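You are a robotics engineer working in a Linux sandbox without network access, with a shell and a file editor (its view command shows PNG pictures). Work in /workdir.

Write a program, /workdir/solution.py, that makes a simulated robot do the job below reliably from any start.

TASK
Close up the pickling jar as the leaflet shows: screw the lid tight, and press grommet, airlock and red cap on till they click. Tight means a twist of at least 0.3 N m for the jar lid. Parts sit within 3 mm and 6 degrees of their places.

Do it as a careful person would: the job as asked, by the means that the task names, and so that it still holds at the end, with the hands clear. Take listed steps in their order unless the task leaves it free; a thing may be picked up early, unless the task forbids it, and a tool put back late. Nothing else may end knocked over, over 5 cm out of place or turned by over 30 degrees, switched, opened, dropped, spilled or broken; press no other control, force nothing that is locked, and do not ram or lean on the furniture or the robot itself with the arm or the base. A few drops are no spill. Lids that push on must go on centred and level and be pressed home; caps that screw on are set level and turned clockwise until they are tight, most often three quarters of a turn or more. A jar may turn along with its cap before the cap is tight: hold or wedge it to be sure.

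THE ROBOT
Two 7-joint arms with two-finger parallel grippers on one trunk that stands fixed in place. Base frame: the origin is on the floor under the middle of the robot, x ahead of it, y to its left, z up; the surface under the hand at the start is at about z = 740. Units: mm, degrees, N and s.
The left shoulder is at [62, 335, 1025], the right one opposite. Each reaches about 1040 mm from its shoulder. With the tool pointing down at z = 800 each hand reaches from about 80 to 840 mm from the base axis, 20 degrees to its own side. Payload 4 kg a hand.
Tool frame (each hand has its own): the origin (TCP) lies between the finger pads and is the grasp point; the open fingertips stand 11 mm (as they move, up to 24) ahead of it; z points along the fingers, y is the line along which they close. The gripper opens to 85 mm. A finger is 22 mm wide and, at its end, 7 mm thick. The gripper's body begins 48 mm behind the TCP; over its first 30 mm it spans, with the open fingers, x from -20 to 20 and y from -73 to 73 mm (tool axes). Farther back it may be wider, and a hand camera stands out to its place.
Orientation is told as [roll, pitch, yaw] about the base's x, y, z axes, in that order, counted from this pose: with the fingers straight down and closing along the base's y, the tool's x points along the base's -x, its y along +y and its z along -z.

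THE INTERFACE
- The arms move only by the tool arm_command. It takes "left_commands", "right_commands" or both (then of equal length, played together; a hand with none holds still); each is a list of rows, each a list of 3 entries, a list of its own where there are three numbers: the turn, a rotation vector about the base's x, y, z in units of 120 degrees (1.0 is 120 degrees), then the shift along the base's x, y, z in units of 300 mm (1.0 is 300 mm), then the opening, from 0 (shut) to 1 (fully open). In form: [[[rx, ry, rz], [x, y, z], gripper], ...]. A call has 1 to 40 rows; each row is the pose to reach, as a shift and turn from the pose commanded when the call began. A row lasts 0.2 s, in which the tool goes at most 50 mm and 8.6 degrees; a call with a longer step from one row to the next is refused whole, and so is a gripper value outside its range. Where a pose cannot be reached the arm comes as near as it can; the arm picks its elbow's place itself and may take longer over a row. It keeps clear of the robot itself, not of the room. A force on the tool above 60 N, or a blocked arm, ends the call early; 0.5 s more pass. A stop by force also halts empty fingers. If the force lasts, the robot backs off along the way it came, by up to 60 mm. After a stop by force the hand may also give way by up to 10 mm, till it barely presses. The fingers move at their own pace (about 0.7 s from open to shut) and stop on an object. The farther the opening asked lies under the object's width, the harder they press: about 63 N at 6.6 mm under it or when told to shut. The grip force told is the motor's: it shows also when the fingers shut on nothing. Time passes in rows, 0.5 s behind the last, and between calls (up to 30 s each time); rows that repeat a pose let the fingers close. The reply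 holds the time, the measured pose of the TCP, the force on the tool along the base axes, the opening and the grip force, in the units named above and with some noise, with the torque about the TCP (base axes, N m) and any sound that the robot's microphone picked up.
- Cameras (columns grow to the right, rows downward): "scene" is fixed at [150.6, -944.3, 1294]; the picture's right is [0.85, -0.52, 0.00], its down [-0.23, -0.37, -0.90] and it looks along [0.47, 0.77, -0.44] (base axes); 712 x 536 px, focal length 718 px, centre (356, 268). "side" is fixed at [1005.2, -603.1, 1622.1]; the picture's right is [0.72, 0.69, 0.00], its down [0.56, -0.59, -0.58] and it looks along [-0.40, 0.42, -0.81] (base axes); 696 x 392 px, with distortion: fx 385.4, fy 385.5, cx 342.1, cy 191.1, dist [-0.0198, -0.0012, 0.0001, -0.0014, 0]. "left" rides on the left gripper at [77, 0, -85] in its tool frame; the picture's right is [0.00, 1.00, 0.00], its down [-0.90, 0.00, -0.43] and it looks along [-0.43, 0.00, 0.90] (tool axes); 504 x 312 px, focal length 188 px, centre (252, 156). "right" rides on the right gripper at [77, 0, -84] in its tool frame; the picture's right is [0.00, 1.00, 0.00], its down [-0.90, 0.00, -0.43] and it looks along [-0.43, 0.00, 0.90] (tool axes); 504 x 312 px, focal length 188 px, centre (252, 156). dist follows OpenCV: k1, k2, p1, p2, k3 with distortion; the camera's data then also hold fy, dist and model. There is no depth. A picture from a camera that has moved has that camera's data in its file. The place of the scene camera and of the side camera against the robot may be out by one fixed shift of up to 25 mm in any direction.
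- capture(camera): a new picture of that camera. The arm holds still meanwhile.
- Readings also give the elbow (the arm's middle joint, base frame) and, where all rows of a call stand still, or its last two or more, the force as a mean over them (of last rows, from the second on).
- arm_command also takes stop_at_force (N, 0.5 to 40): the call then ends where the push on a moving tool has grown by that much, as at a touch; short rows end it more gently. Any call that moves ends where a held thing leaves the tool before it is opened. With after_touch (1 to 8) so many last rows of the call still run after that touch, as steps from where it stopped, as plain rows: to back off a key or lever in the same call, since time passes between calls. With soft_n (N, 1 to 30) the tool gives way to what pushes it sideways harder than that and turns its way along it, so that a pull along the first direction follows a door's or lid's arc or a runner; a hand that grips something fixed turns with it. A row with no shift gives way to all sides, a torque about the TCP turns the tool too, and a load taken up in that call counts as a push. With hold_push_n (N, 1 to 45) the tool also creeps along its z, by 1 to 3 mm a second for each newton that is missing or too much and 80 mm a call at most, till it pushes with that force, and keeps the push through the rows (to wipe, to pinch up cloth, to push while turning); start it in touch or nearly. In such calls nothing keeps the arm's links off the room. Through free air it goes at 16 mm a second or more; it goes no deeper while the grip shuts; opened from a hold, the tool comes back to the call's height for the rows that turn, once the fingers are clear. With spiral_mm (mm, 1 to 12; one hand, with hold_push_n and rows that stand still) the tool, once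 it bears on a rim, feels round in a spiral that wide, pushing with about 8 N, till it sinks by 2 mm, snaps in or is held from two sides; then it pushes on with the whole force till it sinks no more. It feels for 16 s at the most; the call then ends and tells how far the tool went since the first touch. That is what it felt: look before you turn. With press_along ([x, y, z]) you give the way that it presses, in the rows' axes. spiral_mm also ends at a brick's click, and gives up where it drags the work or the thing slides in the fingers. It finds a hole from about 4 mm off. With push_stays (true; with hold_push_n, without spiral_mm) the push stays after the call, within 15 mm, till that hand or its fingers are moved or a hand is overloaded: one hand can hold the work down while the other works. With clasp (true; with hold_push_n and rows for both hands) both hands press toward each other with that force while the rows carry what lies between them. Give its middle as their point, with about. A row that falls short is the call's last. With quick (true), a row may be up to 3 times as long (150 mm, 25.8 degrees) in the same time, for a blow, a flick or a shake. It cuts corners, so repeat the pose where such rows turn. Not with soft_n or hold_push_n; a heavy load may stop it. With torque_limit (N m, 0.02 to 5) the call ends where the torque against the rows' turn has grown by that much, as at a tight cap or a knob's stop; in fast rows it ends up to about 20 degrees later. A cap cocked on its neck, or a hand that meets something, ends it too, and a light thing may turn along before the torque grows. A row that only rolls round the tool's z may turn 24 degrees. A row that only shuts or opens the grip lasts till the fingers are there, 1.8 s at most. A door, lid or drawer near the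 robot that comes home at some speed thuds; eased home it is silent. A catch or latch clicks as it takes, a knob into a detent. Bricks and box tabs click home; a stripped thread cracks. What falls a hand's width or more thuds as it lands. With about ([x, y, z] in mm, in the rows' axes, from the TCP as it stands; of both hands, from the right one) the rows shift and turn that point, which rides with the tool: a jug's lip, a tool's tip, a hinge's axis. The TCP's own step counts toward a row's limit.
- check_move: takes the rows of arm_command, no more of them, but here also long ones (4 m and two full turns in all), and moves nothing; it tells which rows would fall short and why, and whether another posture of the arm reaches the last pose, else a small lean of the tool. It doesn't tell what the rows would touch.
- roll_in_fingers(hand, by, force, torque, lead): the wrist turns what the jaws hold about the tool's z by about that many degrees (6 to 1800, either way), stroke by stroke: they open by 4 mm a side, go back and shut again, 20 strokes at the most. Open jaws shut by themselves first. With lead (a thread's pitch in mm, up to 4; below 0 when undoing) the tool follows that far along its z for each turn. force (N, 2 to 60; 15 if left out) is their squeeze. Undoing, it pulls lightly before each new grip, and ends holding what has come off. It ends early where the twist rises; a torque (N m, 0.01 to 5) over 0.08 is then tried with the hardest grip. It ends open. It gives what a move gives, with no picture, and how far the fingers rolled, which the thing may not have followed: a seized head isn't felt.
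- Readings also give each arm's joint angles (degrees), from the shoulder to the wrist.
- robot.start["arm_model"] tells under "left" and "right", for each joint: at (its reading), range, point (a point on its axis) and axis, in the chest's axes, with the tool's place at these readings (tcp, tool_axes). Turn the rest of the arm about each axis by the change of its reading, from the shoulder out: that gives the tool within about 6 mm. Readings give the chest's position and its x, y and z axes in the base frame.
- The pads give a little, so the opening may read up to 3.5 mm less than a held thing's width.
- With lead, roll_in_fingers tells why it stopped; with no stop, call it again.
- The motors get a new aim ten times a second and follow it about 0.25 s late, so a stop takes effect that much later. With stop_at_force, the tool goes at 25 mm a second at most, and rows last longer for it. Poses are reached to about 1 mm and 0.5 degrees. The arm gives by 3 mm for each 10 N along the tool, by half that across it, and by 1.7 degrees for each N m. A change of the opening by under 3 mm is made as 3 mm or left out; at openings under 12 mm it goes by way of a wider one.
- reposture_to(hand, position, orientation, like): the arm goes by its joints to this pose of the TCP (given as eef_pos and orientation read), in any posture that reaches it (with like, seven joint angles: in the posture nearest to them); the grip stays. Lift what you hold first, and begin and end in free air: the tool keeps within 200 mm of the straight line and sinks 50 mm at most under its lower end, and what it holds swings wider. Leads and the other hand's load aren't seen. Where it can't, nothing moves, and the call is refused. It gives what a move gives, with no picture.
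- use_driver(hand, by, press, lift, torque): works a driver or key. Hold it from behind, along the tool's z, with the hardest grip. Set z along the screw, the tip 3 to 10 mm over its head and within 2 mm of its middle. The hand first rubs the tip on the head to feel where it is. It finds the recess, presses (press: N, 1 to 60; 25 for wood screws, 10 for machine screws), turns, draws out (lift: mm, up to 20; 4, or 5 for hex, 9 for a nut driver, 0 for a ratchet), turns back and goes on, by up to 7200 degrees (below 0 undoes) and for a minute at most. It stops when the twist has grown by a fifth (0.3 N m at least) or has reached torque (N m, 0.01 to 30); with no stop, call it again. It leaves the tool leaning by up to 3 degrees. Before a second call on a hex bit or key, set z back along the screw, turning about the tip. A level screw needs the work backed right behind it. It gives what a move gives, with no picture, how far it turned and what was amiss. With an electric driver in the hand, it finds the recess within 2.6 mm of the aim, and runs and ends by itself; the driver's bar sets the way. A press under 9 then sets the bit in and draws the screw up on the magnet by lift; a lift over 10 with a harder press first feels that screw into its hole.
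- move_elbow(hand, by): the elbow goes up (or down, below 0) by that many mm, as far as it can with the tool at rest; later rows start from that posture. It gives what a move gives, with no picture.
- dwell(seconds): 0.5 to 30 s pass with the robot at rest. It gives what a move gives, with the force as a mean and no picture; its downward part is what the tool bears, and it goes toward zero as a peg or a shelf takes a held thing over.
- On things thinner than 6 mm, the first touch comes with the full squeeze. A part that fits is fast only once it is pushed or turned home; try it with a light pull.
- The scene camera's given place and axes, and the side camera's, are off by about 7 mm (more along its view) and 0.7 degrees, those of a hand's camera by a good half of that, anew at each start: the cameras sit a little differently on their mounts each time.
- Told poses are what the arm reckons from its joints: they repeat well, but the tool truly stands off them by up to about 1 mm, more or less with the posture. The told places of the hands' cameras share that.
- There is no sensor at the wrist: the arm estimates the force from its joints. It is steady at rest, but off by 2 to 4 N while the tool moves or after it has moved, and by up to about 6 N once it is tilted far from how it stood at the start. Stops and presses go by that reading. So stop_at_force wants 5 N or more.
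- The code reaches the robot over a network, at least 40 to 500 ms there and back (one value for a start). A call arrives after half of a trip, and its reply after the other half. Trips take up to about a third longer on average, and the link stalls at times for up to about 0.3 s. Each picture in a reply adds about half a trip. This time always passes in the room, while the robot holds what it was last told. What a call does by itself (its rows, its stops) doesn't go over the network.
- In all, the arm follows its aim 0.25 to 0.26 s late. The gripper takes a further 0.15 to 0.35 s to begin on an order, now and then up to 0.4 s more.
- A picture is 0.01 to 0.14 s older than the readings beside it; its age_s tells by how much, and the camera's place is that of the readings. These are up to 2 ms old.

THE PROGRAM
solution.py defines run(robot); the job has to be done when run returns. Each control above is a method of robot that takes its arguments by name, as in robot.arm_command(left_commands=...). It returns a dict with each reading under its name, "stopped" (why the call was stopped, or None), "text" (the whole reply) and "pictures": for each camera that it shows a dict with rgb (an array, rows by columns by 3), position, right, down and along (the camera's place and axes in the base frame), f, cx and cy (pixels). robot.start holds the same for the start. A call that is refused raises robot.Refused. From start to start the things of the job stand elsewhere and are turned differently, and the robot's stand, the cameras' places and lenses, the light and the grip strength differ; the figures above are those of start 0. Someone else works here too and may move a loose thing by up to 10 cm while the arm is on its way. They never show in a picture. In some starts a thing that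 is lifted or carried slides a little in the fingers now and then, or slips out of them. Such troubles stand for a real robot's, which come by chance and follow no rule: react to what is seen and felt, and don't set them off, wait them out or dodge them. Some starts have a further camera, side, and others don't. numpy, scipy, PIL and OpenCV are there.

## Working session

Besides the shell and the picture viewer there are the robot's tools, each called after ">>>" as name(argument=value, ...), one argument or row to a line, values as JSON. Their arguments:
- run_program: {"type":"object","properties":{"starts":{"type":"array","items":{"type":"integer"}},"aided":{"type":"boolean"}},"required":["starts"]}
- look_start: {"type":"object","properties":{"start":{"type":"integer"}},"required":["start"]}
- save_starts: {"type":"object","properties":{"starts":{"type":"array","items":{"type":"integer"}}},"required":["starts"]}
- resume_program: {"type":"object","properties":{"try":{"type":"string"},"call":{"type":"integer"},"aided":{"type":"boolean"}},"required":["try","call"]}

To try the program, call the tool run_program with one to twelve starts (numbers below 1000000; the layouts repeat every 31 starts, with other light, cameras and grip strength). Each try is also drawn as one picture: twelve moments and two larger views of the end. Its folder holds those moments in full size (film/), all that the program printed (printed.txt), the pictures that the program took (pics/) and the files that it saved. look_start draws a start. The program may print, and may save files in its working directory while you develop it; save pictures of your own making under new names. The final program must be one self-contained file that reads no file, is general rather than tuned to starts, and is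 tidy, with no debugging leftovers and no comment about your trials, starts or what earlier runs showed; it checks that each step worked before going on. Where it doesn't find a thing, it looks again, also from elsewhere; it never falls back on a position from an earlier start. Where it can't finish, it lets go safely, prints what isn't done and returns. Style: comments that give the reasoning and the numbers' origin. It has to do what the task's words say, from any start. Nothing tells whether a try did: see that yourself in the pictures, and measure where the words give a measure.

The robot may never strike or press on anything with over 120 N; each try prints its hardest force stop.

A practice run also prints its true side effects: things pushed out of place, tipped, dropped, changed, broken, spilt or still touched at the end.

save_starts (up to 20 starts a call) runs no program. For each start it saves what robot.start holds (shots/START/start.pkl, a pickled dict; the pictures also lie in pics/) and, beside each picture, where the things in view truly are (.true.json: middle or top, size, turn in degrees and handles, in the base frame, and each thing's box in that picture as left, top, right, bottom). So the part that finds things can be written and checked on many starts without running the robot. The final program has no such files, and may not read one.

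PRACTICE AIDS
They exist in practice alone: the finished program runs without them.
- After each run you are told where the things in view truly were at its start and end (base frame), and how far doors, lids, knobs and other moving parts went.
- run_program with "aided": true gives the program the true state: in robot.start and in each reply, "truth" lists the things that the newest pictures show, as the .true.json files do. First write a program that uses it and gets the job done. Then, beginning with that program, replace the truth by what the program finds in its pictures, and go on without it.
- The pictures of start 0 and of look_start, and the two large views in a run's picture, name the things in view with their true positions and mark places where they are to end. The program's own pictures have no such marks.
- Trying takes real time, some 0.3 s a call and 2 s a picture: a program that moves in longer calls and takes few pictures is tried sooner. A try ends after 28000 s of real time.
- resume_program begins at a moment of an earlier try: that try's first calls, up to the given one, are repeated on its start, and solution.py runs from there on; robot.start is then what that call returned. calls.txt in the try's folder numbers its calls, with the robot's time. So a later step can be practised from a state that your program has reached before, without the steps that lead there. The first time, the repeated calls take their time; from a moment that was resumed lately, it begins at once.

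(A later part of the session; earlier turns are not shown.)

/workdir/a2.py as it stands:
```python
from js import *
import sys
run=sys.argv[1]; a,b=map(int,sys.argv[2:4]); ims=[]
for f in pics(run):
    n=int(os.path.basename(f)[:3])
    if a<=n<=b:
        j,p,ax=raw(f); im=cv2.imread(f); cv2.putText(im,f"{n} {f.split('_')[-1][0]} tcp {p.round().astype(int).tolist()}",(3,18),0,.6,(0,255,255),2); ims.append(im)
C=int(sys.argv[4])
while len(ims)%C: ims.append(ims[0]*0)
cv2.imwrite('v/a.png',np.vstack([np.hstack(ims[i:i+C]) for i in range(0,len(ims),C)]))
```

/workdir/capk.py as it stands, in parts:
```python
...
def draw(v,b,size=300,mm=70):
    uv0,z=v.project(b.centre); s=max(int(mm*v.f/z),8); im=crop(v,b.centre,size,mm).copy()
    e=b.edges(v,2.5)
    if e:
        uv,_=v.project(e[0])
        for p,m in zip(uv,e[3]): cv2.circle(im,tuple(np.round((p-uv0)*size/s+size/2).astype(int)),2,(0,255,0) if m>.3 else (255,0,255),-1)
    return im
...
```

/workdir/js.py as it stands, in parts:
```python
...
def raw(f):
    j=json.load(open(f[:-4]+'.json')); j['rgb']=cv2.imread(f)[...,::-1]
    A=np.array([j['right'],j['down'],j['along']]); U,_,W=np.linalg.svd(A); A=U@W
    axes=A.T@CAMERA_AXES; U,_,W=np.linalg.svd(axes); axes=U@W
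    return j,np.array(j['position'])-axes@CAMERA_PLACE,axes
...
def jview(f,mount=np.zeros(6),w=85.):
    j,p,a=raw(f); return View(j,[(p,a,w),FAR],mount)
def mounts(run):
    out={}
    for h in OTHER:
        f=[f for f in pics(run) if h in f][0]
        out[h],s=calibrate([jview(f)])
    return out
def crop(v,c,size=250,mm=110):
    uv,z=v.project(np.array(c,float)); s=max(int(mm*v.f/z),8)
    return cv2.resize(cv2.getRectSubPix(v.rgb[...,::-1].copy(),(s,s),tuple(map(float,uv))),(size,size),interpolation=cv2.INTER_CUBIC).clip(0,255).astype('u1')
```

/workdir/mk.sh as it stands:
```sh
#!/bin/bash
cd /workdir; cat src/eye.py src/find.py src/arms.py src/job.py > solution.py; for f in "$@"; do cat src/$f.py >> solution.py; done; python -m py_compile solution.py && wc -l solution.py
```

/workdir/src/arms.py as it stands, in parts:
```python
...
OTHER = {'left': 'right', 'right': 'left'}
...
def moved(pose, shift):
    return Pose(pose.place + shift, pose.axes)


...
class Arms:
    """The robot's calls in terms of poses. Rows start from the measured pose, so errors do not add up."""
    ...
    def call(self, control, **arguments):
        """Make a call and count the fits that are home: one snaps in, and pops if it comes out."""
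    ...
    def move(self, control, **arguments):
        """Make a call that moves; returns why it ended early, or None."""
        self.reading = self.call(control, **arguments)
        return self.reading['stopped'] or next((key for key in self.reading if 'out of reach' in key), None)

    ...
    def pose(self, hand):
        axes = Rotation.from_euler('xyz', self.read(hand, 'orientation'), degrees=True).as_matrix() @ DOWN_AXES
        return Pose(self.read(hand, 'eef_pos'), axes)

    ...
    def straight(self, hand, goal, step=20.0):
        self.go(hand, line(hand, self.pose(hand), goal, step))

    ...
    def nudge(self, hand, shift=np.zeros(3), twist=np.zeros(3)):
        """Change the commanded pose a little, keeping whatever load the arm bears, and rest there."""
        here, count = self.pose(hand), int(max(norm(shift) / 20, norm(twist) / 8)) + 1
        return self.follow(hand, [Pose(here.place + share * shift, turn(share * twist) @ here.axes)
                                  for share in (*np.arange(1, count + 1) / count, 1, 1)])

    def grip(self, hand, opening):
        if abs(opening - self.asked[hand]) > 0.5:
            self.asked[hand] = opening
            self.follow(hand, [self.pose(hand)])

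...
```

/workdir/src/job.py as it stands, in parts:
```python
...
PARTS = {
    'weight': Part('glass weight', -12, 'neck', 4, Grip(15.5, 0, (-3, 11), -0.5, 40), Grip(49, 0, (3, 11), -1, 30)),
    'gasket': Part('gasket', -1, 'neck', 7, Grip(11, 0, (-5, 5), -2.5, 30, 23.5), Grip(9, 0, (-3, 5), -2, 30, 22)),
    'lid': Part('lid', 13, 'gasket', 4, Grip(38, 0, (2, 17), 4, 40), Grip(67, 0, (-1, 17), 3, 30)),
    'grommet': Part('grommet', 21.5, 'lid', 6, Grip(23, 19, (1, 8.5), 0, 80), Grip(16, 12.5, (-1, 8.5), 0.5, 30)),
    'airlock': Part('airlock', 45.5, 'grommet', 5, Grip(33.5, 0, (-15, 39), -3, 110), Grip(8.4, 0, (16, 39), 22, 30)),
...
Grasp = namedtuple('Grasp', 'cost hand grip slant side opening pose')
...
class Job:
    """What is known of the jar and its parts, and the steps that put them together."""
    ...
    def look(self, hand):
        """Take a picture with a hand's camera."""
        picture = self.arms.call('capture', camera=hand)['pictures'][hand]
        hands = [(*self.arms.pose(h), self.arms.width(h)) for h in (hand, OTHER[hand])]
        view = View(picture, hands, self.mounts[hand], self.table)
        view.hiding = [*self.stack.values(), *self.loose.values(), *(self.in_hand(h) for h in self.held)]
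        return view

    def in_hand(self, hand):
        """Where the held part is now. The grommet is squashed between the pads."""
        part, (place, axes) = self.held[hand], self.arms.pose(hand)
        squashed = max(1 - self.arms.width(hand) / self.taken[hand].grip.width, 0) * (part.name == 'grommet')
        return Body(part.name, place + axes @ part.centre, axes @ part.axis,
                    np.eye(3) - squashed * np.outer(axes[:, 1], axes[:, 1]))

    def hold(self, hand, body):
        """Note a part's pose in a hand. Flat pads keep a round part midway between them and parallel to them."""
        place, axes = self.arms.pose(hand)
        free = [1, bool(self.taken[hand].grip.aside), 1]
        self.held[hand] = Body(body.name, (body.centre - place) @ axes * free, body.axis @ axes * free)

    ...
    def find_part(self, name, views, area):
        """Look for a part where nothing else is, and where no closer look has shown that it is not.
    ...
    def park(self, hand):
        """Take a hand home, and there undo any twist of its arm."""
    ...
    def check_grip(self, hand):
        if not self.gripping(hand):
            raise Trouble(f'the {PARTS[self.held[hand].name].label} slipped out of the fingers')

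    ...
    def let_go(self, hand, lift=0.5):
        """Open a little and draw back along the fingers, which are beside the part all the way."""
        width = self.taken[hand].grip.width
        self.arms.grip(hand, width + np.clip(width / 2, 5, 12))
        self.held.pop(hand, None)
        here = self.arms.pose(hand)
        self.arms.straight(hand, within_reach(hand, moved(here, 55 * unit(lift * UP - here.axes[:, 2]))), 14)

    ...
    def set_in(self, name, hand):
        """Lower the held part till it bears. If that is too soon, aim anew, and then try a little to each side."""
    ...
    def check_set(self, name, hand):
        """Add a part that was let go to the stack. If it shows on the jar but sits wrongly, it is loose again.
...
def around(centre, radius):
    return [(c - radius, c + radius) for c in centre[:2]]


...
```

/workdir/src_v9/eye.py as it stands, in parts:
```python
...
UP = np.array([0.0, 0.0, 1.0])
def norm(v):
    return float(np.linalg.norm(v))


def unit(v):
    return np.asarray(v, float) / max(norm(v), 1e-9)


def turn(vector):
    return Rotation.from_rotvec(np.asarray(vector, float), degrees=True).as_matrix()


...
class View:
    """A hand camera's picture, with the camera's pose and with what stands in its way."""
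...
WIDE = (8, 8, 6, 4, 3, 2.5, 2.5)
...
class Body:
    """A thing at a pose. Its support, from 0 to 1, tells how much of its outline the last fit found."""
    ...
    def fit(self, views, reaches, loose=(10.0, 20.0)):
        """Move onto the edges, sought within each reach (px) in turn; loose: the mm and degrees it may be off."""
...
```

```bash
cd /workdir && cat src/find.py; cat grk.py
```

```text
# ------------------------------------------------------------------ finding things

# How a thing at rest shows from above: the radii of its hole, of its patch of colour and of the clear ring
# round that, and how high over the table that patch lies (all mm).
PATCHES = {'weight': (0, 20, 29, 13), 'gasket': (22, 28, 34, 9), 'lid': (10, 28, 40, 20), 'grommet': (0, 7, 16, 13),
           'airlock': (0, 13, 36, 20), 'cup': (0, 8, 22, 18), 'cap': (0, 15, 24, 10), 'pickles': (0, 34, 70, 56)}
# Flat parts have nearly the same outline either way up, so they count as upright till the edges say otherwise.
UPRIGHT_ODDS = {'weight': 0.15, 'gasket': 0.02, 'lid': 0.03}


def spots(colour, views, floor, area, patch):
    """Places where such a patch of a colour shows in the two best views, and how clearly (0 to 1), best first."""
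    hole, inner, outer, height = patch
    x, y = np.meshgrid(np.arange(*area[0], 2.0), np.arange(*area[1], 2.0))
    points = np.dstack([x, y, np.full_like(x, floor + height)])
    half = outer // 2 + 3
    radius = 2 * np.hypot(*np.mgrid[-half:half + 1, -half:half + 1])
    kernels = [np.float32(k / k.sum()) for k in
               ((radius >= hole) & (radius <= inner), (radius < hole - 8) | (radius >= outer) & (radius <= outer + 6))]
    scores = []
    for view in views:
        uv, depth = view.project(points)
        seen = np.float32(view.shows(uv, depth))
        like = view.sample(view.likeness(colour), uv) * seen
        share = [cv2.filter2D(seen, -1, k) for k in kernels]
        within, without = (cv2.filter2D(like, -1, k) / np.maximum(s, 0.1) for k, s in zip(kernels, share))
        scores.append((within - without) * (share[0] > 0.6) * np.minimum(share[1] / 0.8, 1))
    score = np.sort(scores, axis=0)[-2:].mean(0)
    peaks = np.argwhere((score == ndimage.maximum_filter(score, inner + 6)) & (score > 0.12))
    return sorted(((points[at], float(score[at])) for at in map(tuple, peaks)), key=lambda peak: -peak[1])


def slide(body, views):
    """Shift a guess to where its outline best parts the body's colour from the rest; returns that contrast."""
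    shifts = np.mgrid[-12:13:3, -12:13:3, -4:5:8].reshape(3, -1).T
    contrast = 0.0
    for view in views:
        points, normals = body.outline(view.place, 4)
        normals /= np.linalg.norm(normals, axis=1)[:, None]
        for side in (1, -1):
            uv, depth = view.project(points - 3 * side * normals + shifts[:, None])
            contrast += side * (view.sample(view.likeness(body.name), uv) * view.shows(uv, depth)).mean(1)
    body.centre = body.centre + shifts[np.argmax(contrast)]
    return contrast.max()


def likeliest(guesses, views, doubt):
    """The fit that best explains the edges, for all the doubt about its pose, tried either way round."""
    def merit(body):
        return body.support + UPRIGHT_ODDS.get(body.name, 0.015) * (body.axis[2] > 0.9) - doubt(body)

    best = max((body.fit(views, (7, 7, 5, 4, 3, 2.5)) for body in guesses), key=merit)
    return max((body.fit(views, (5, 4, 3, 2.5, 2.5)) for body in (best, best.reversed())), key=merit)


def resting(name, spot, views, floor):
    """The part at a spot on the table or on an 8 mm board: on either end, or on its side if it is slim."""
    low, high, radius = SHAPES[name][0][0]
    standing = [Body(name, [*spot[:2], floor + 4 + half_height(name)], sign * UP) for sign in (1, -1)]
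    for body in standing:
        slide(body, views)
    # The grommet's head is wider than its stem, so it lies at a slope of one in four.
    axes = [toward(azimuth) + 0.25 * (name == 'grommet') * UP for azimuth in range(0, 360, 20)]
    lying = [Body(name, [*spot[:2], floor + 4 + radius] - (low + high) / 3 * axis, axis)
             for axis in axes[:{'grommet': 18, 'airlock': 18, 'cup': 9}.get(name, 0)]]
    return likeliest(standing + sorted(lying, key=lambda body: -slide(body, views))[:6], views,
                     lambda body: np.clip(0.02 * (abs(body.heights()[0] - floor - 4.5) - 7.5), 0, 0.2))


def leaning_at(name, spot, views):
    """The part at a spot in space, at whatever tilt: one that has fallen may lean on the jar or the peg."""
    axes = [UP, -UP] + [turn(azimuth * UP) @ turn([0, tilt, 0]) @ UP
                        for tilt, azimuth in product(range(30, 180, 30), range(0, 360, 30))]
    guesses = sorted((Body(name, spot, axis) for axis in axes), key=lambda body: -slide(body, views))
    return likeliest(guesses[:4], views, lambda body: 0)


def open_end(body, views):
    """Evidence that a cup's or cap's open end is the one its axis starts from (above 0) or points to (below 0).

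    A closed end is evenly lit. Within an open one the shadow is darker than the rim by 0.4 or more, in logarithms.
    """
    _, high, radius = body.solids[0]
    evidence = 0.0
    for view, sign in product(views, (1, -1)):
        face = body.centre + sign * high * body.axis
        facing = sign * unit(view.place - face) @ body.axis
        rings = np.multiply.outer([0.45 * radius, 0.6 * radius, 0.75 * radius, radius - 1.3], circle(body.axis, 24))
        uv, depth = view.project(face + rings)
        if facing > 0.3 and view.shows(uv, depth).mean() > 0.9:
            *within, rim = view.sample(view.tone, uv)[..., 2]
            evidence += sign * facing * np.clip(0.4 - (np.median(rim) - np.percentile(within, 15)), -0.2, 0.2)
    return evidence


def find(name, views, floor, area, clearance):
    """The part as it lies in an area, or None. It cannot be where the clearance says that something else is.

    Fingers, glints and blur take about half of a true outline, so a support under 0.3 counts as chance. Shadow takes
    a third of the rest, which is allowed for where the patch of colour leaves no doubt. Under 0.42 the part may lie
    otherwise than flat, and is also sought at every height up to the jar's.
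    """
    def fits(peaks, fit):
        tried = []
        for spot, score in sorted(peaks, key=lambda peak: -peak[1]):
            if len(tried) < 8 and clearance(spot) > 0 and all(norm(spot - old) > 25 for old in tried):
                tried.append(spot)
                body = fit(spot)
                in_view = max(view.shows(*view.project(body.skin())).mean() for view in views)
                outlined = body.support > (0.2 if score > 0.8 else 0.3)
                if outlined and in_view > 0.6 and clearance(body.skin()).min() > -10:
                    yield score * (body.support + 0.5) * in_view, body

    peaks = [peak for peak in spots(name, views, floor, area, PATCHES[name]) if peak[1] > 0.3]
    found = fits(peaks, lambda spot: resting(name, spot, views, floor))
    _, body = max(found, key=lambda pair: pair[0], default=(0, None))
    if len(views) > 1 and (not body or body.support < 0.42):
        radius, needed = int(SHAPES[name][0][0][2]), max(body.support + 0.08 if body else 0, 0.42)
        peaks = [peak for height in range(15, 120, 12)
                 for peak in spots(name, views, floor, area, (0, radius, radius + 14, height))]
        for _, fallen in fits(peaks, lambda spot: leaning_at(name, spot, views)):
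            if fallen.support > needed:
                body, needed = fallen, fallen.support
    if body and name in ('cup', 'cap') and open_end(body, views) < 0:
        body.axis = -body.axis
    return body
from capk import *
import sys
run='027_start622510'; M=mounts(run)
def W(n):
    f=glob.glob(f'runs/{run}/pics/{n:03d}_*.png')[0]; return jview(f,M['left' if 'left' in f else 'right'])
def B(b): return 'None' if b is None else f"{b.name} {b.centre.round(1)} ax {b.axis.round(2)} s{b.support:.2f}"
j=Job.__new__(Job); j.rim=np.array([700,-150,855.]); j.table=740; j.stack={'neck':Body('neck',j.rim-11.5*UP)}; j.loose={}; j.mistaken=[]
P=[int(os.path.basename(f)[:3]) for f in pics(run)]
S=[W(n) for n in P[2:6]]
for n in PARTS:
    b=j.find_part(n,S,WORK_AREA); print(B(b))
    if b: j.loose[n]=b
for n in('weight','gasket','lid'): j.loose.pop(n)
ims=[]
g=j.loose['grommet']
if __name__=='__main__':
  for grp in([184],[206],[206,208],[228],[248],[283],[283,285],[283,285,287]):
    V=[W(n) for n in grp]; [setattr(v,"hiding",list(j.loose.values())) for v in V]; c=np.array([547,-317,750])
    print(grp,'spots',[(p.round().tolist(),round(s,2)) for p,s in spots('grommet',V,740,around(c,60),PATCHES['grommet'])[:3]])
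    b=j.find_part('grommet',V,around(c,40)); print('   find',B(b)); r=resting('grommet',c,V,740); print('   rest',B(r), 'clear',j.clearance(r.skin(),'grommet').min().round(1))
    v=V[-1]; uv,z=v.project(r.centre); s=int(50*v.f/z)
    ims.append(np.vstack([draw(v,r,250,50),cv2.resize(cv2.getRectSubPix(v.likeness('grommet')*255,(s,s),tuple(map(float,uv))),(250,250)).astype('u1')[...,None].repeat(3,2),(255*(crop(v,r.centre,250,50)/255.)**.5).astype('u1')]))
  for grp in([194,196,200,202],[217,219,222,225],[237,239,243,245],[261,263,267,269],[272,274,278,280]):
    print(grp,B(j.find_part('grommet',[W(n) for n in grp],WORK_AREA)))
  cv2.imwrite('v/a.png',np.hstack(ims))
```

```bash
cd /workdir && cat capk.py | head -20; cat > ho1.py <<'E'
from capk import *
run='031_start449120'; M=mounts(run)
def F(n): return glob.glob(f'runs/{run}/pics/{n:03d}_*.png')[0]
def B(b): return 'None' if b is None else f"{b.name} {b.centre.round(1)} ax {b.axis.round(2)} s{b.support:.2f}"
jr,pr,ar=raw(F(177)); jl,pl,al=raw(F(178))
V=[View(jr,[(pr,ar,12.7),(pl,al,85)],M['right']),View(jl,[(pl,al,85),(pr,ar,12.7)],M['left'])]
y=ar[:,1]; x=ar[:,0]; z=ar[:,2]
for sq in (1-12.7/16,):
    old=Body('grommet',pr+ar@[-2.4,0,26.8],ar@[-0.174,0,0.985],np.eye(3)-sq*np.outer(y,y))
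    print(B(old))
    ims=[np.vstack([draw(v,old,300,50) for v in V])]
    for shift,tilt in [(0, 0), (0, 15), (0, -15), (7 * x, 0), (-7 * x, 0), (7 * z, 0), (-7 * z, 0)]:
        b=Body('grommet',old.centre+shift,turn(tilt*y)@old.axis,old.squash).fit(V,WIDE,loose=(4,6))
        print(B(b),(b.centre-pr)@ar,b.axis@ar)
        if tilt==0 and np.all(shift==0): ims.append(np.vstack([draw(v,b,300,50) for v in V])); best=b
    ims.append(np.vstack([(255*(crop(v,best.centre,300,50)/255.)**.5).astype('u1') for v in V]))
cv2.imwrite('v/a.png',np.hstack(ims))
E
python ho1.py
```

```text
from js import *
import sys
def draw(v,b,size=300,mm=70):
    uv0,z=v.project(b.centre); s=max(int(mm*v.f/z),8); im=crop(v,b.centre,size,mm).copy()
    e=b.edges(v,2.5)
    if e:
        uv,_=v.project(e[0])
        for p,m in zip(uv,e[3]): cv2.circle(im,tuple(np.round((p-uv0)*size/s+size/2).astype(int)),2,(0,255,0) if m>.3 else (255,0,255),-1)
    return im
def mkjob(run,y):
    j=Job.__new__(Job); j.rim=np.array([700,y,855.]); j.table=740
    j.stack={n:Body(n,j.rim+PARTS[n].seat*UP) for n in('weight','gasket','grommet','airlock','cup')}; j.stack['lid']=Body('lid',[700,y,860]); j.stack['neck']=Body('neck',j.rim-11.5*UP)
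    return j
if __name__=='__main__':
  ims=[]
  for run,y,pairs in(('027_start217403',-200,[(305,306),(329,330),(352,353),(376,377),(399,400),(422,423)]),('026_start115647',-150,[(367,368),(390,391)])):
    M=mounts(run)
    for a,b in pairs:
        j=mkjob(run,y); V={'right':jview(f'runs/{run}/pics/{a}_right.png',M['right'],53.),'left':jview(f'runs/{run}/pics/{b}_left.png',M['left'])}
        for v in V.values(): v.hiding=list(j.stack.values())
grommet [588.4  -1.9 997.3] ax [-0.    1.   -0.09] s0.00
grommet [588.2   0.8 996.2] ax [-0.02  0.99 -0.13] s0.55 [-3.77 -0.21 29.34] [-0.21 -0.02  0.98]
grommet [588.1   0.3 996.3] ax [-0.04  1.   -0.04] s0.50 [-3.63 -0.26 28.88] [-0.13 -0.04  0.99]
grommet [588.1   1.  996.3] ax [-0.01  0.98 -0.18] s0.53 [-3.68 -0.31 29.55] [-0.26 -0.    0.96]
grommet [588.2   0.8 996.2] ax [-0.02  0.99 -0.13] s0.53 [-3.71 -0.24 29.34] [-0.21 -0.02  0.98]
grommet [588.2   0.7 996.1] ax [-0.02  0.99 -0.13] s0.56 [-3.8  -0.22 29.3 ] [-0.21 -0.02  0.98]
grommet [588.2   0.9 996.2] ax [-0.02  0.99 -0.13] s0.54 [-3.77 -0.22 29.41] [-0.22 -0.02  0.98]
grommet [588.2   0.7 996.2] ax [-0.02  0.99 -0.12] s0.54 [-3.77 -0.21 29.24] [-0.2  -0.01  0.98]
```

View /workdir/v/a.png

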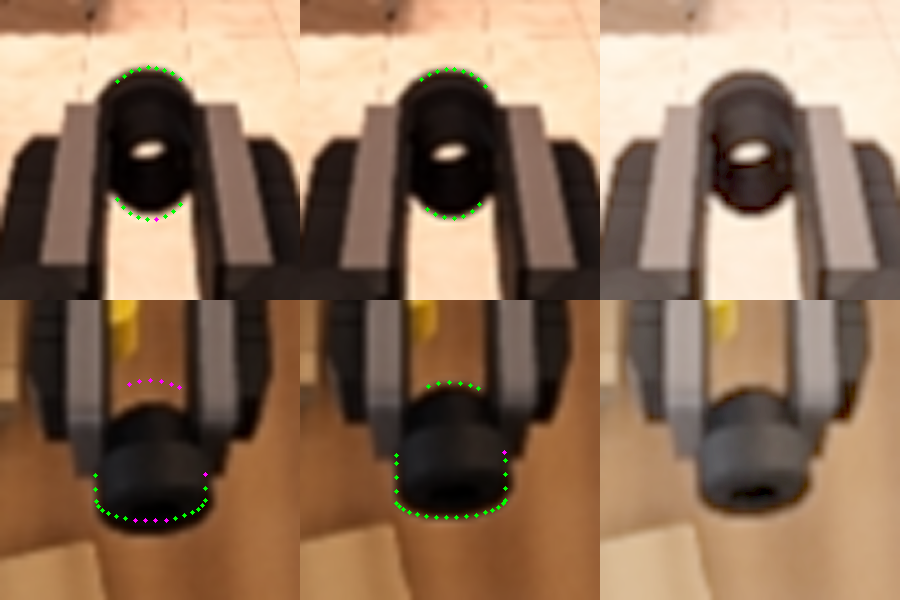

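```bash
cd /workdir && cat src/eye.py src/find.py src/arms.py > solution.py && cat >> solution.py <<'E'


def run(robot):
    a = Arms(robot)
    def tell(tag):
        r = a.reading
        print(tag, r['time_s'], *[f"{h} p {r[h+'_eef_pos']} o {r[h+'_orientation']} w {r[h+'_grip_width']} f {r[h+'_grip_force']}" for h in OTHER], r.get('stopped'), r.get('heard'))
    def pics():
        for c in ('left', 'right'):
            a.call('capture', camera=c)
    a.asked = {'left': 37, 'right': 12.5}
    tell('start'); pics()
    a.grip('left', 19); tell('taker shut'); pics()
    a.grip('right', 24); tell('giver open'); pics()
    here = a.pose('right')
    a.straight('right', moved(here, -55 * here.axes[:, 2]), 14); tell('giver back'); pics()
    a.move('dwell', seconds=10); tell('later'); pics()
E
```

```text
(no output)
```

>>> resume_program(
  try="031_start449120",
  call=152,
)

```text
start 449120: the program ran to its end; ended at 341 s after 14 calls; force stops 0; side effects: none; picture: runs/032_start449120/film.png
truly, at the start (base frame, mm): glass weight middle [626.0, 193.0, 751.0], turned 14.0 degrees; jar gasket middle [795.0, -100.0, 745.0], turned -123.0 degrees; float cup middle [601.0, -184.0, 756.0], turned -147.0 degrees; jar lid middle [592.0, -33.0, 764.0], turned -76.0 degrees; grommet middle [639.0, -548.0, 748.0], turned 138.0 degrees; airlock middle [547.0, -301.0, 757.0], turned -168.0 degrees; airlock cap middle [746.0, -576.0, 746.0], turned 39.0 degrees; airlock board middle [684.0, -414.0, 757.0], turned -94.0 degrees; spout middle [576.0, -725.0, 801.0], turned -90.0 degrees; lid board middle [681.0, 45.0, 744.0], turned -77.0 degrees; carbon cartridge middle [685.0, -695.0, 785.0], turned -90.0 degrees; pickling jar middle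 [700.0, -200.0, 797.0], turned -90.0 degrees
truly, at the end (base frame, mm): glass weight middle [699.0, -200.0, 843.0], turned -7.0 degrees; jar gasket middle [700.0, -200.0, 854.0], turned -116.0 degrees; float cup middle [594.0, -191.0, 756.0], turned -135.0 degrees; jar lid middle [700.0, -200.0, 860.0], turned -91.0 degrees; grommet middle [620.0, -290.0, 748.0], turned -38.0 degrees; airlock middle [547.0, -301.0, 757.0], turned -168.0 degrees; airlock cap middle [746.0, -576.0, 746.0], turned 39.0 degrees; pickling jar middle [700.0, -200.0, 797.0], turned -94.0 degrees; lid board middle [681.0, 45.0, 744.0], turned -77.0 degrees; pickling jar leaflet middle [953.0, 22.0, 873.0], turned -89.0 degrees; airlock board middle [684.0, -414.0, 757.0], turned -94.0 degrees
start 323.9 left p [581.5, 27.7, 992.6] o [97.5, -3.9, -150.5] w 37.6 f 0.0 right p [589.4, -28.1, 997.6] o [178.3, 85.0, 88.4] w 13.3 f 3.7 None None
taker shut 325.9 left p [581.4, 28.6, 992.2] o [97.5, -4.0, -150.4] w 17.2 f 0.2 right p [589.5, -28.7, 997.9] o [178.1, 85.0, 88.2] w 12.8 f 3.4 None None
giver open 327.0 left p [581.4, 28.5, 992.1] o [97.5, -4.0, -150.4] w 20.1 f 0.2 right p [588.9, -27.8, 997.5] o [178.3, 85.0, 88.5] w 24.0 f 0.0 stopped in row 1 (left hand): the held thing left the tool; the commanded pose is now the measured one None
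giver back 329.1 left p [581.4, 28.5, 992.1] o [97.5, -4.0, -150.4] w 20.1 f 0.0 right p [589.4, -82.4, 992.7] o [178.3, 85.0, 88.4] w 24.0 f 0.0 None None
later 340.2 left p [581.4, 28.6, 992.1] o [97.5, -4.0, -150.4] w 20.1 f 0.1 right p [589.2, -82.3, 992.8] o [178.2, 85.1, 88.4] w 24.0 f 0.1 None None
```

```bash
cd /workdir && cp final_v9.py solution.py; ls runs/032_start449120/pics | tail -24; python a2.py 032_start449120 1 999 4; python -c "
import cv2; print(cv2.imread('/workdir/v/a.png').shape)"
```

```text
185_left.json
185_left.png
186_right.json
186_right.png
188_left.json
188_left.png
189_right.json
189_right.png
191_left.json
191_left.png
192_right.json
192_right.png
194_left.json
194_left.png
195_right.json
195_right.png
198_left.json
198_left.png
199_right.json
199_right.png
(936, 2016, 3)
```

View /workdir/v/a.png

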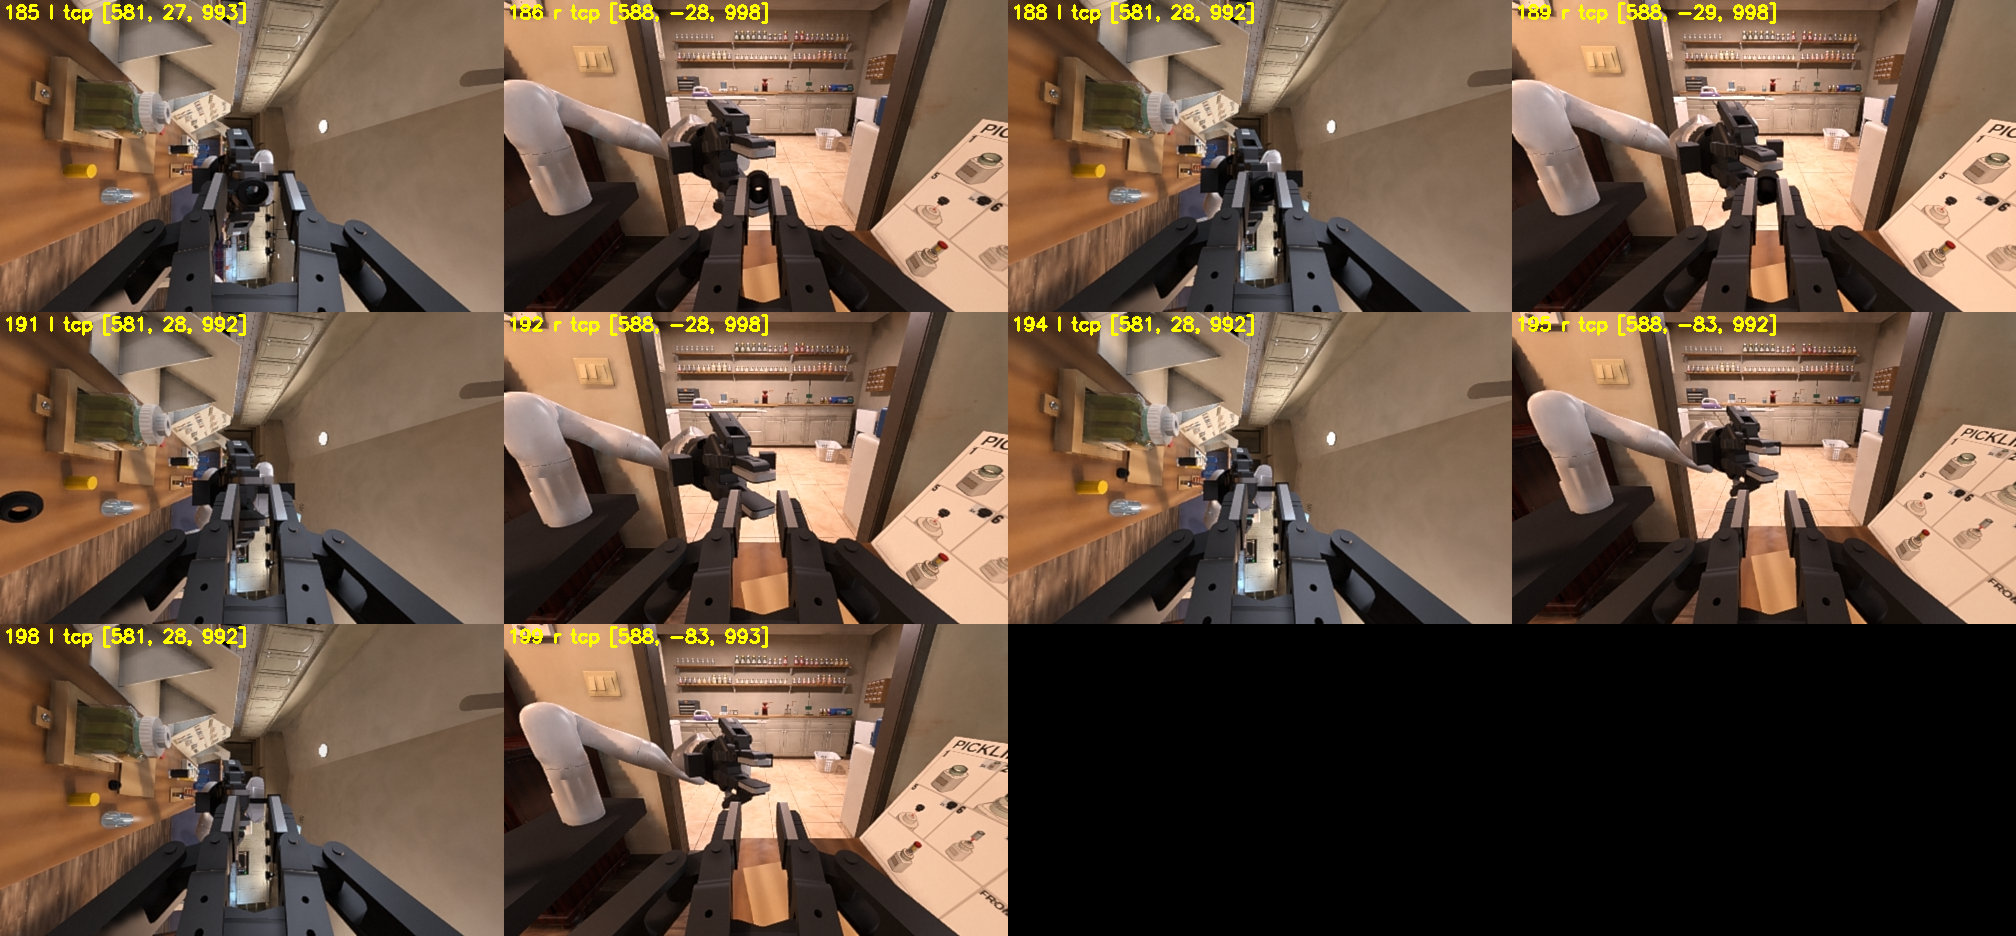

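```bash
cd /workdir && cat > ho2.py <<'E'
from capk import *
M=mounts('031_start449120'); run='032_start449120'
def F(n): return glob.glob(f'runs/{run}/pics/{n:03d}_*.png')[0]
c=np.array([589,0,996.])
rows=[]
for ns,h in(((185,188,191),'left'),((186,189,192),'right')):
    rows.append(np.hstack([(255*(crop(jview(F(n),M[h]),c,450,70)/255.)**.5).astype('u1') for n in ns]))
cv2.imwrite('v/a.png',np.vstack(rows))
E
python ho2.py
```

```text
(no output)
```

View /workdir/v/a.png

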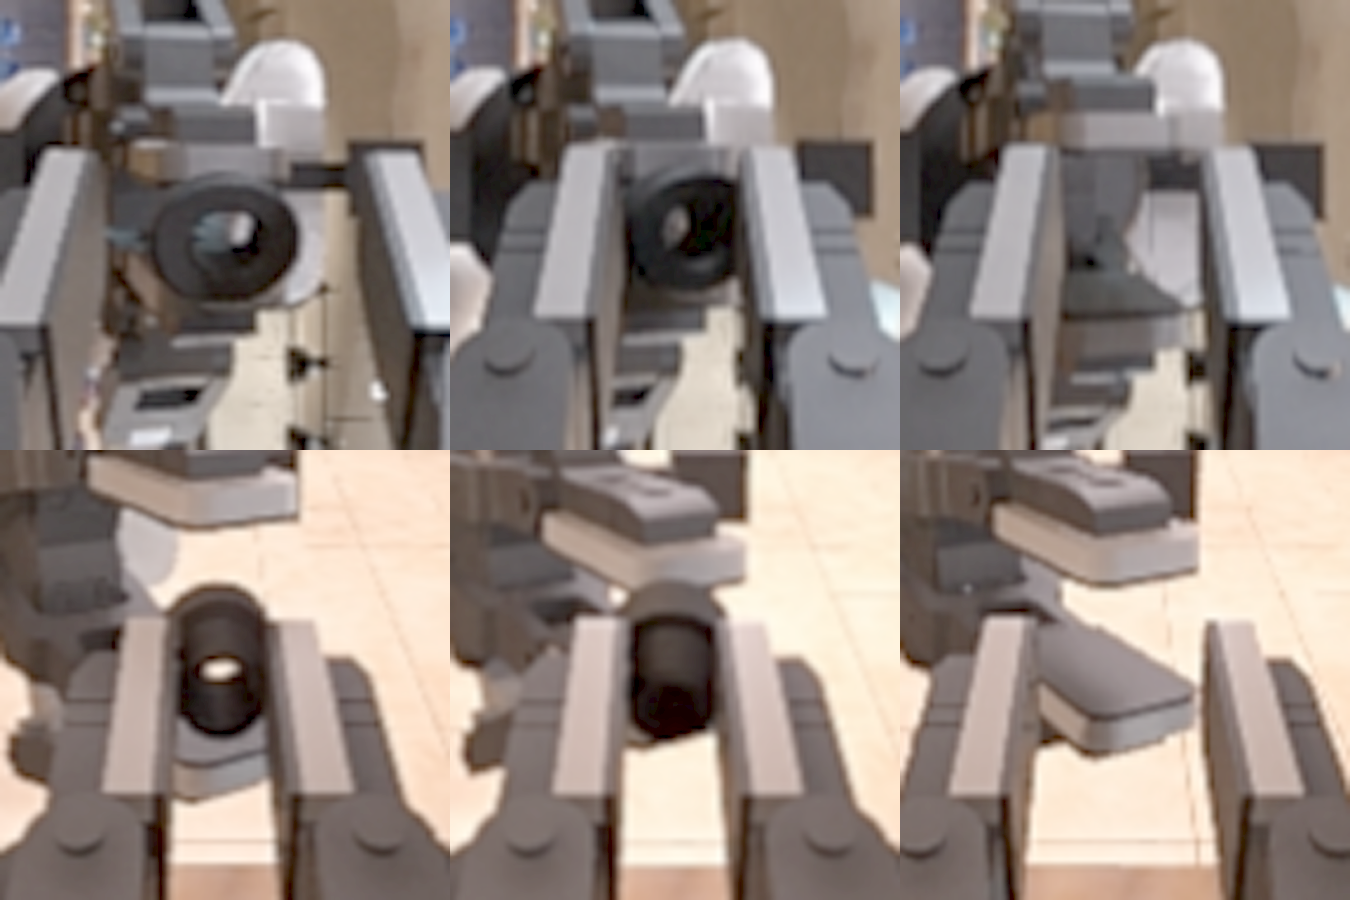

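```bash
cd /workdir; cat runs/031_start918596/printed.txt; python a2.py 031_start918596 174 222 4; python -c "
import cv2; print(cv2.imread('/workdir/v/a.png').shape)"
```

```text
grommet: the fingers closed to 19 mm without it
grommet: it does not show twice in the same place
grommet: it does not show twice in the same place
grommet: it does not show twice in the same place
grommet: it does not show twice in the same place
grommet: it does not show twice in the same place
The jar is closed up.
(1560, 2016, 3)
```

View /workdir/v/a.png

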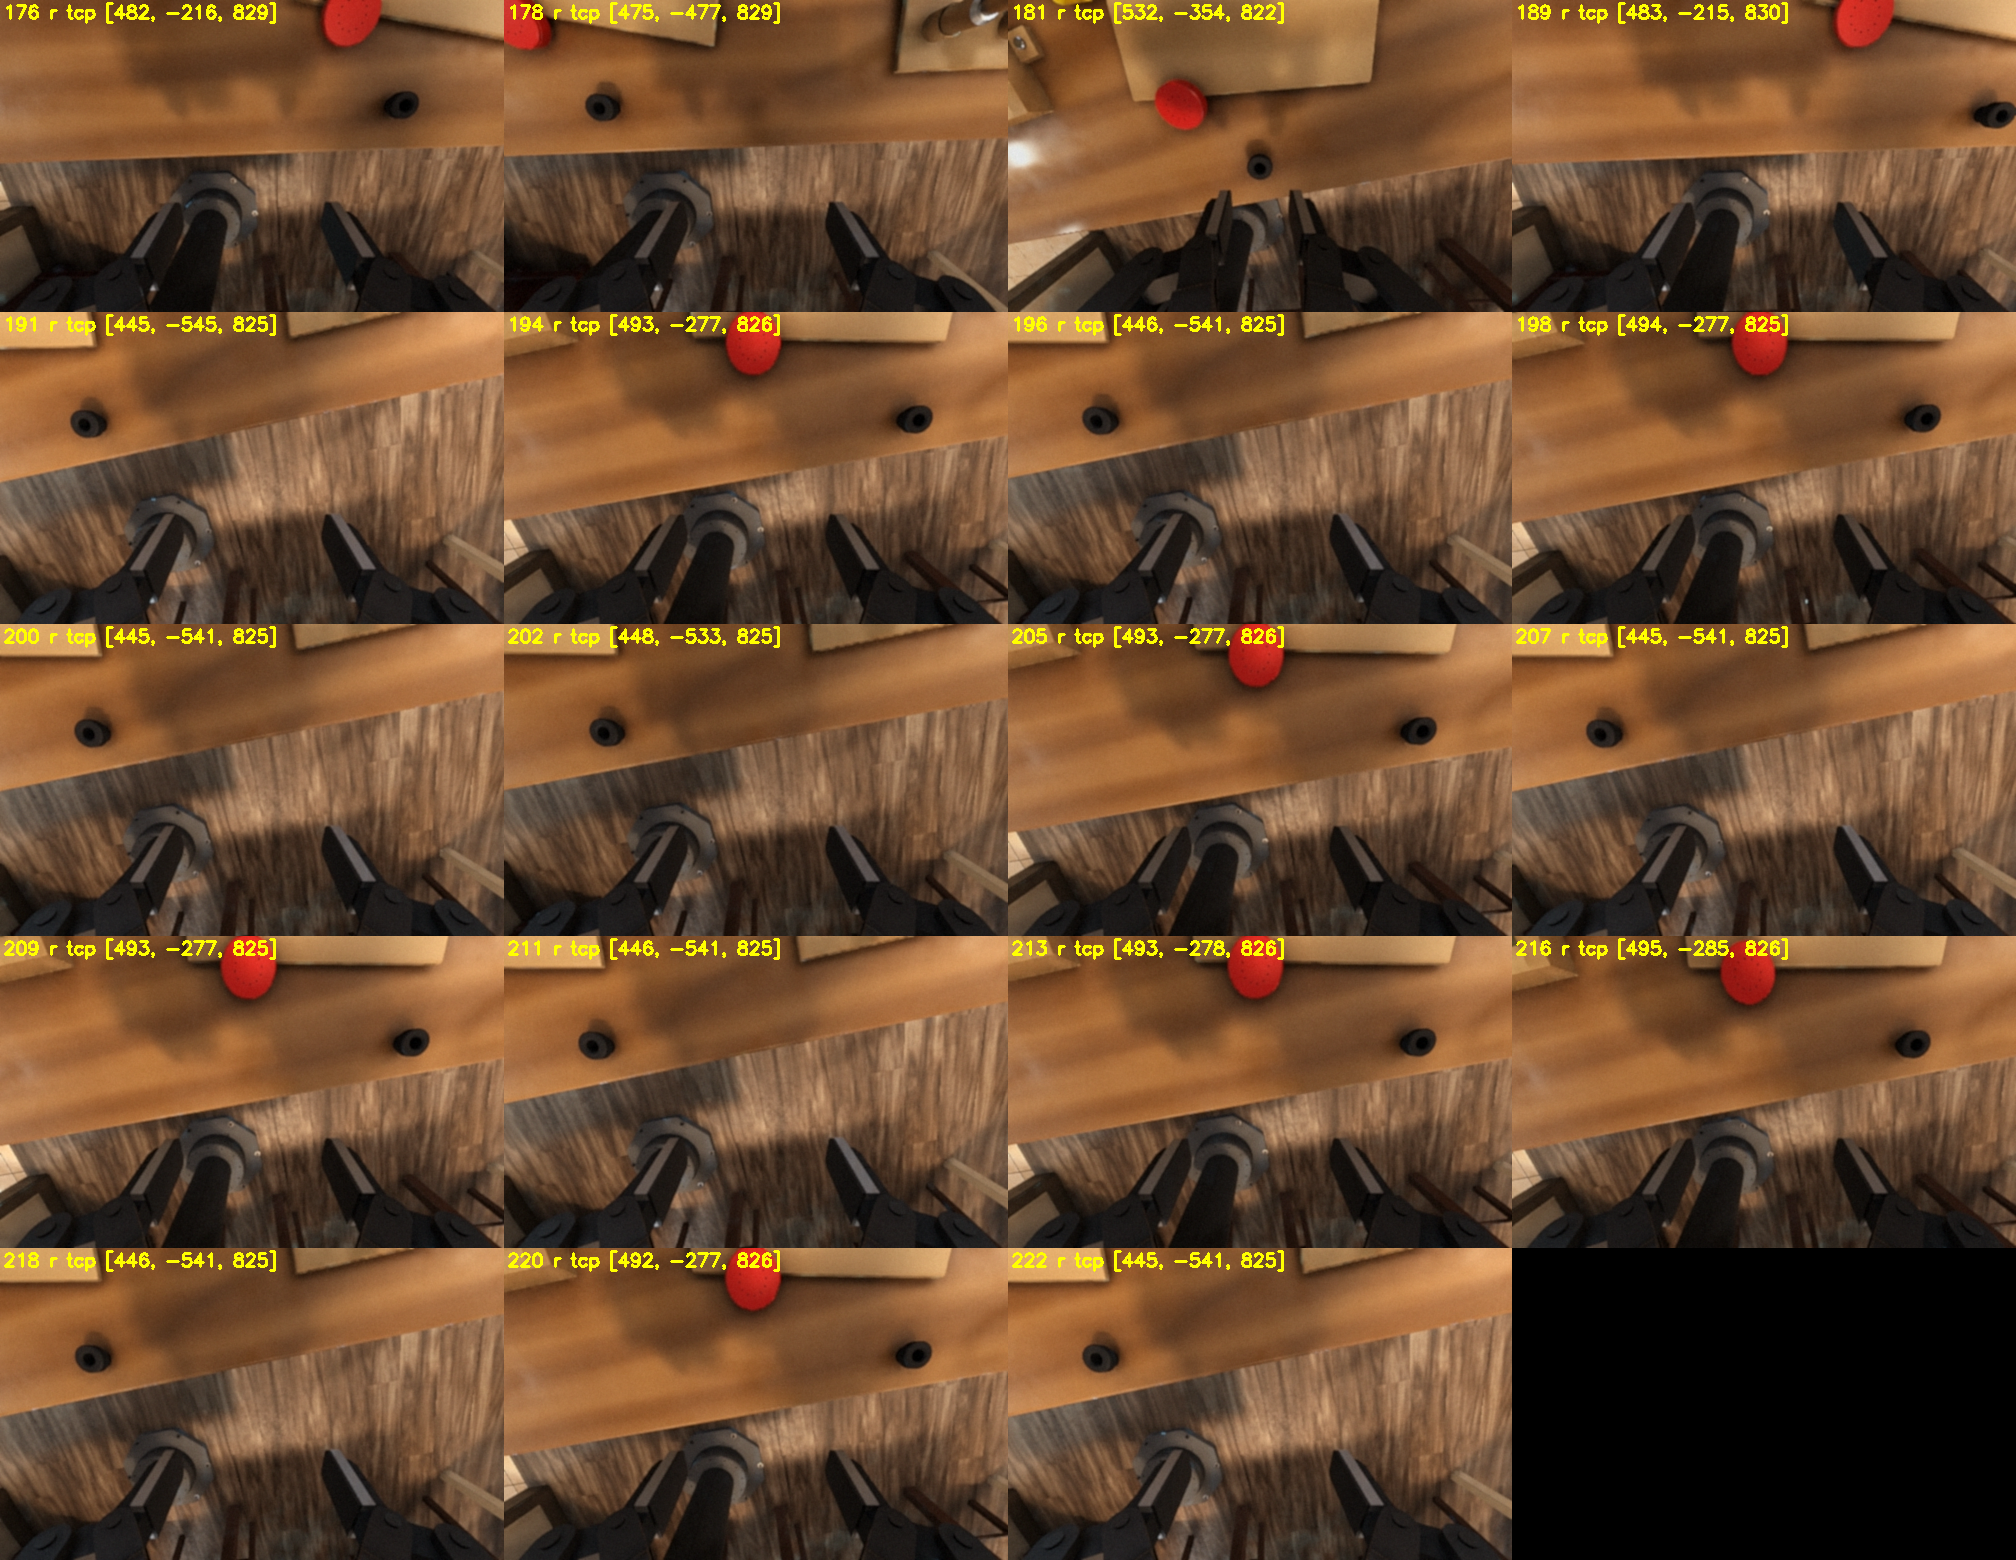

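```bash
cd /workdir && cat > lc1.py <<'E'
from capk import *
run='031_start918596'; M=mounts(run); print(M)
def W(n):
    f=glob.glob(f'runs/{run}/pics/{n:03d}_*.png')[0]; return jview(f,M['left' if 'left' in f else 'right'])
def B(b): return 'None' if b is None else f"{b.name} {b.centre.round(1)} ax {b.axis.round(2)} s{b.support:.2f}"
j=Job.__new__(Job); j.rim=np.array([700,-150,855.]); j.table=740; j.stack={'neck':Body('neck',j.rim-11.5*UP)}; j.loose={}; j.mistaken=[]
c=np.array([530,-415,748.]); prev=None; ims=[]
for n in (189,191,194,196,198,200,202):
    v=W(n); b=j.find_part('grommet',[v],around(c,140))
    s=''
    if prev:
        again=Body('grommet',prev[1].centre,prev[1].axis).fit([v],(5,4,3,2.5),loose=(2,4))
        s=f"again {B(again)} aside {norm(np.cross(again.centre-prev[1].centre,unit(prev[1].centre-v.place))):.1f} | both {B(j.find_part('grommet',[prev[0],v],around(b.centre,40)))}"
    print(n,B(b),s); prev=(v,b); ims.append(draw(v,b,250,50))
cv2.imwrite('v/a.png',np.hstack(ims))
E
python lc1.py; python a2.py 031_start918596 250 285 4
```

```text
{'left': array([ 1.09,  0.46, -6.22, -0.15, -0.22,  0.4 ]), 'right': array([ 2.32, -0.42,  8.19, -0.13,  0.05,  0.07])}
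189 grommet [ 530.7 -423.1  745.8] ax [-0.08 -0.99 -0.12] s0.59 
191 grommet [ 530.8 -416.1  742.3] ax [-0.02 -0.11  0.99] s0.66 again grommet [ 529.3 -422.9  745.7] ax [-0.08 -0.99 -0.11] s0.05 aside 1.4 | both grommet [ 530.6 -421.1  747.7] ax [-0.11 -0.23  0.97] s0.44
194 grommet [ 530.1 -424.6  741.6] ax [0.02 0.1  0.99] s0.66 again grommet [ 530.8 -420.8  745.7] ax [-0.02 -0.1   1.  ] s0.55 aside 5.7 | both grommet [ 530.7 -420.2  746.7] ax [-0.07 -0.16  0.98] s0.50
196 grommet [ 530.8 -416.4  742.7] ax [-0.01 -0.11  0.99] s0.66 again grommet [ 530.3 -419.5  745.7] ax [0.02 0.08 1.  ] s0.51 aside 6.6 | both grommet [ 530.7 -420.   746.8] ax [-0.06 -0.15  0.99] s0.52
198 grommet [ 530.  -424.5  741.7] ax [0.02 0.09 1.  ] s0.66 again grommet [ 530.7 -420.7  745.7] ax [-0.02 -0.1   0.99] s0.54 aside 5.2 | both grommet [ 530.6 -420.   746.7] ax [-0.04 -0.15  0.99] s0.52
200 grommet [ 530.1 -420.2  753.8] ax [ 0.04  0.2  -0.98] s0.59 again grommet [ 530.2 -419.3  745.5] ax [0.01 0.08 1.  ] s0.55 aside 6.5 | both grommet [ 530.6 -420.1  746.6] ax [-0.06 -0.17  0.98] s0.50
202 grommet [ 530.7 -416.6  742.8] ax [-0.01 -0.11  0.99] s0.66 again grommet [ 530.2 -420.3  753.8] ax [ 0.04  0.24 -0.97] s0.51 aside 0.2 | both grommet [ 530.7 -416.3  742.3] ax [-0.02 -0.09  1.  ] s0.65
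```

```bash
cd /workdir && python - <<'E'
from js import *
print(mounts('031_start449120'))
E
cat > src/probe.py <<'E'


def run(robot):
    job = Job(robot); a = job.arms
    job.mounts = MOUNTS
    job.rim = np.array([699.5, -199.7, 854.4])
    job.stack = {'neck': Body('neck', job.rim - 11.5 * UP), **{n: Body(n, job.rim + PARTS[n].seat * UP) for n in ('weight', 'gasket')}, 'lid': Body('lid', [699.5, -199.7, 859.5])}
    def tell(tag):
        r = a.reading
        print(tag, r['time_s'], *[f"{h} w {r[h+'_grip_width']} f {r[h+'_grip_force']}" for h in OTHER], r.get('stopped'), r.get('heard'))
    a.asked = {'left': 37, 'right': 12.5}
    job.taken['right'] = Grasp(0, 'right', PARTS['grommet'].under, 10, None, 30, None)
    job.held['right'] = Body('grommet', [-3.8, 0, 29.3], [-0.21, 0, 0.98])
    body = job.in_hand('right')
    job.taken['left'] = Grasp(0, 'left', PARTS['grommet'].top, 30, None, 37, a.pose('left'))
    for ask in ASKS:
        if ask: a.grip('left', ask)
        else: a.nudge('left')
        tell(f'taker {ask}')
    job.hold('left', body)
    job.look('left'); job.look('right')
    job.let_go('right', 0); tell('giver back')
    job.look('left'); job.look('right')
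    try:
        job.check_grip('left')
        job.park('right')
        job.set_in('grommet', 'left'); tell('set in')
        job.let_go('left')
        job.check_set('grommet', 'left'); print('set')
    except Trouble as t:
        print(t)
E
python - <<'E'
from js import *
M=mounts('031_start449120')
open('src/pm.py','w').write("\nMOUNTS={"+",".join(f"'{h}':np.array({M[h].round(3).tolist()})" for h in M)+"}\nASKS=(19,0,16,0)\n")
E
./mk.sh pm probe dev
```

```text
{'left': array([-2.36, -0.64, -1.01,  0.28, -0.44,  0.05]), 'right': array([ 0.83, -1.69,  1.44,  0.12, -0.67,  0.05])}
1837 solution.py
```

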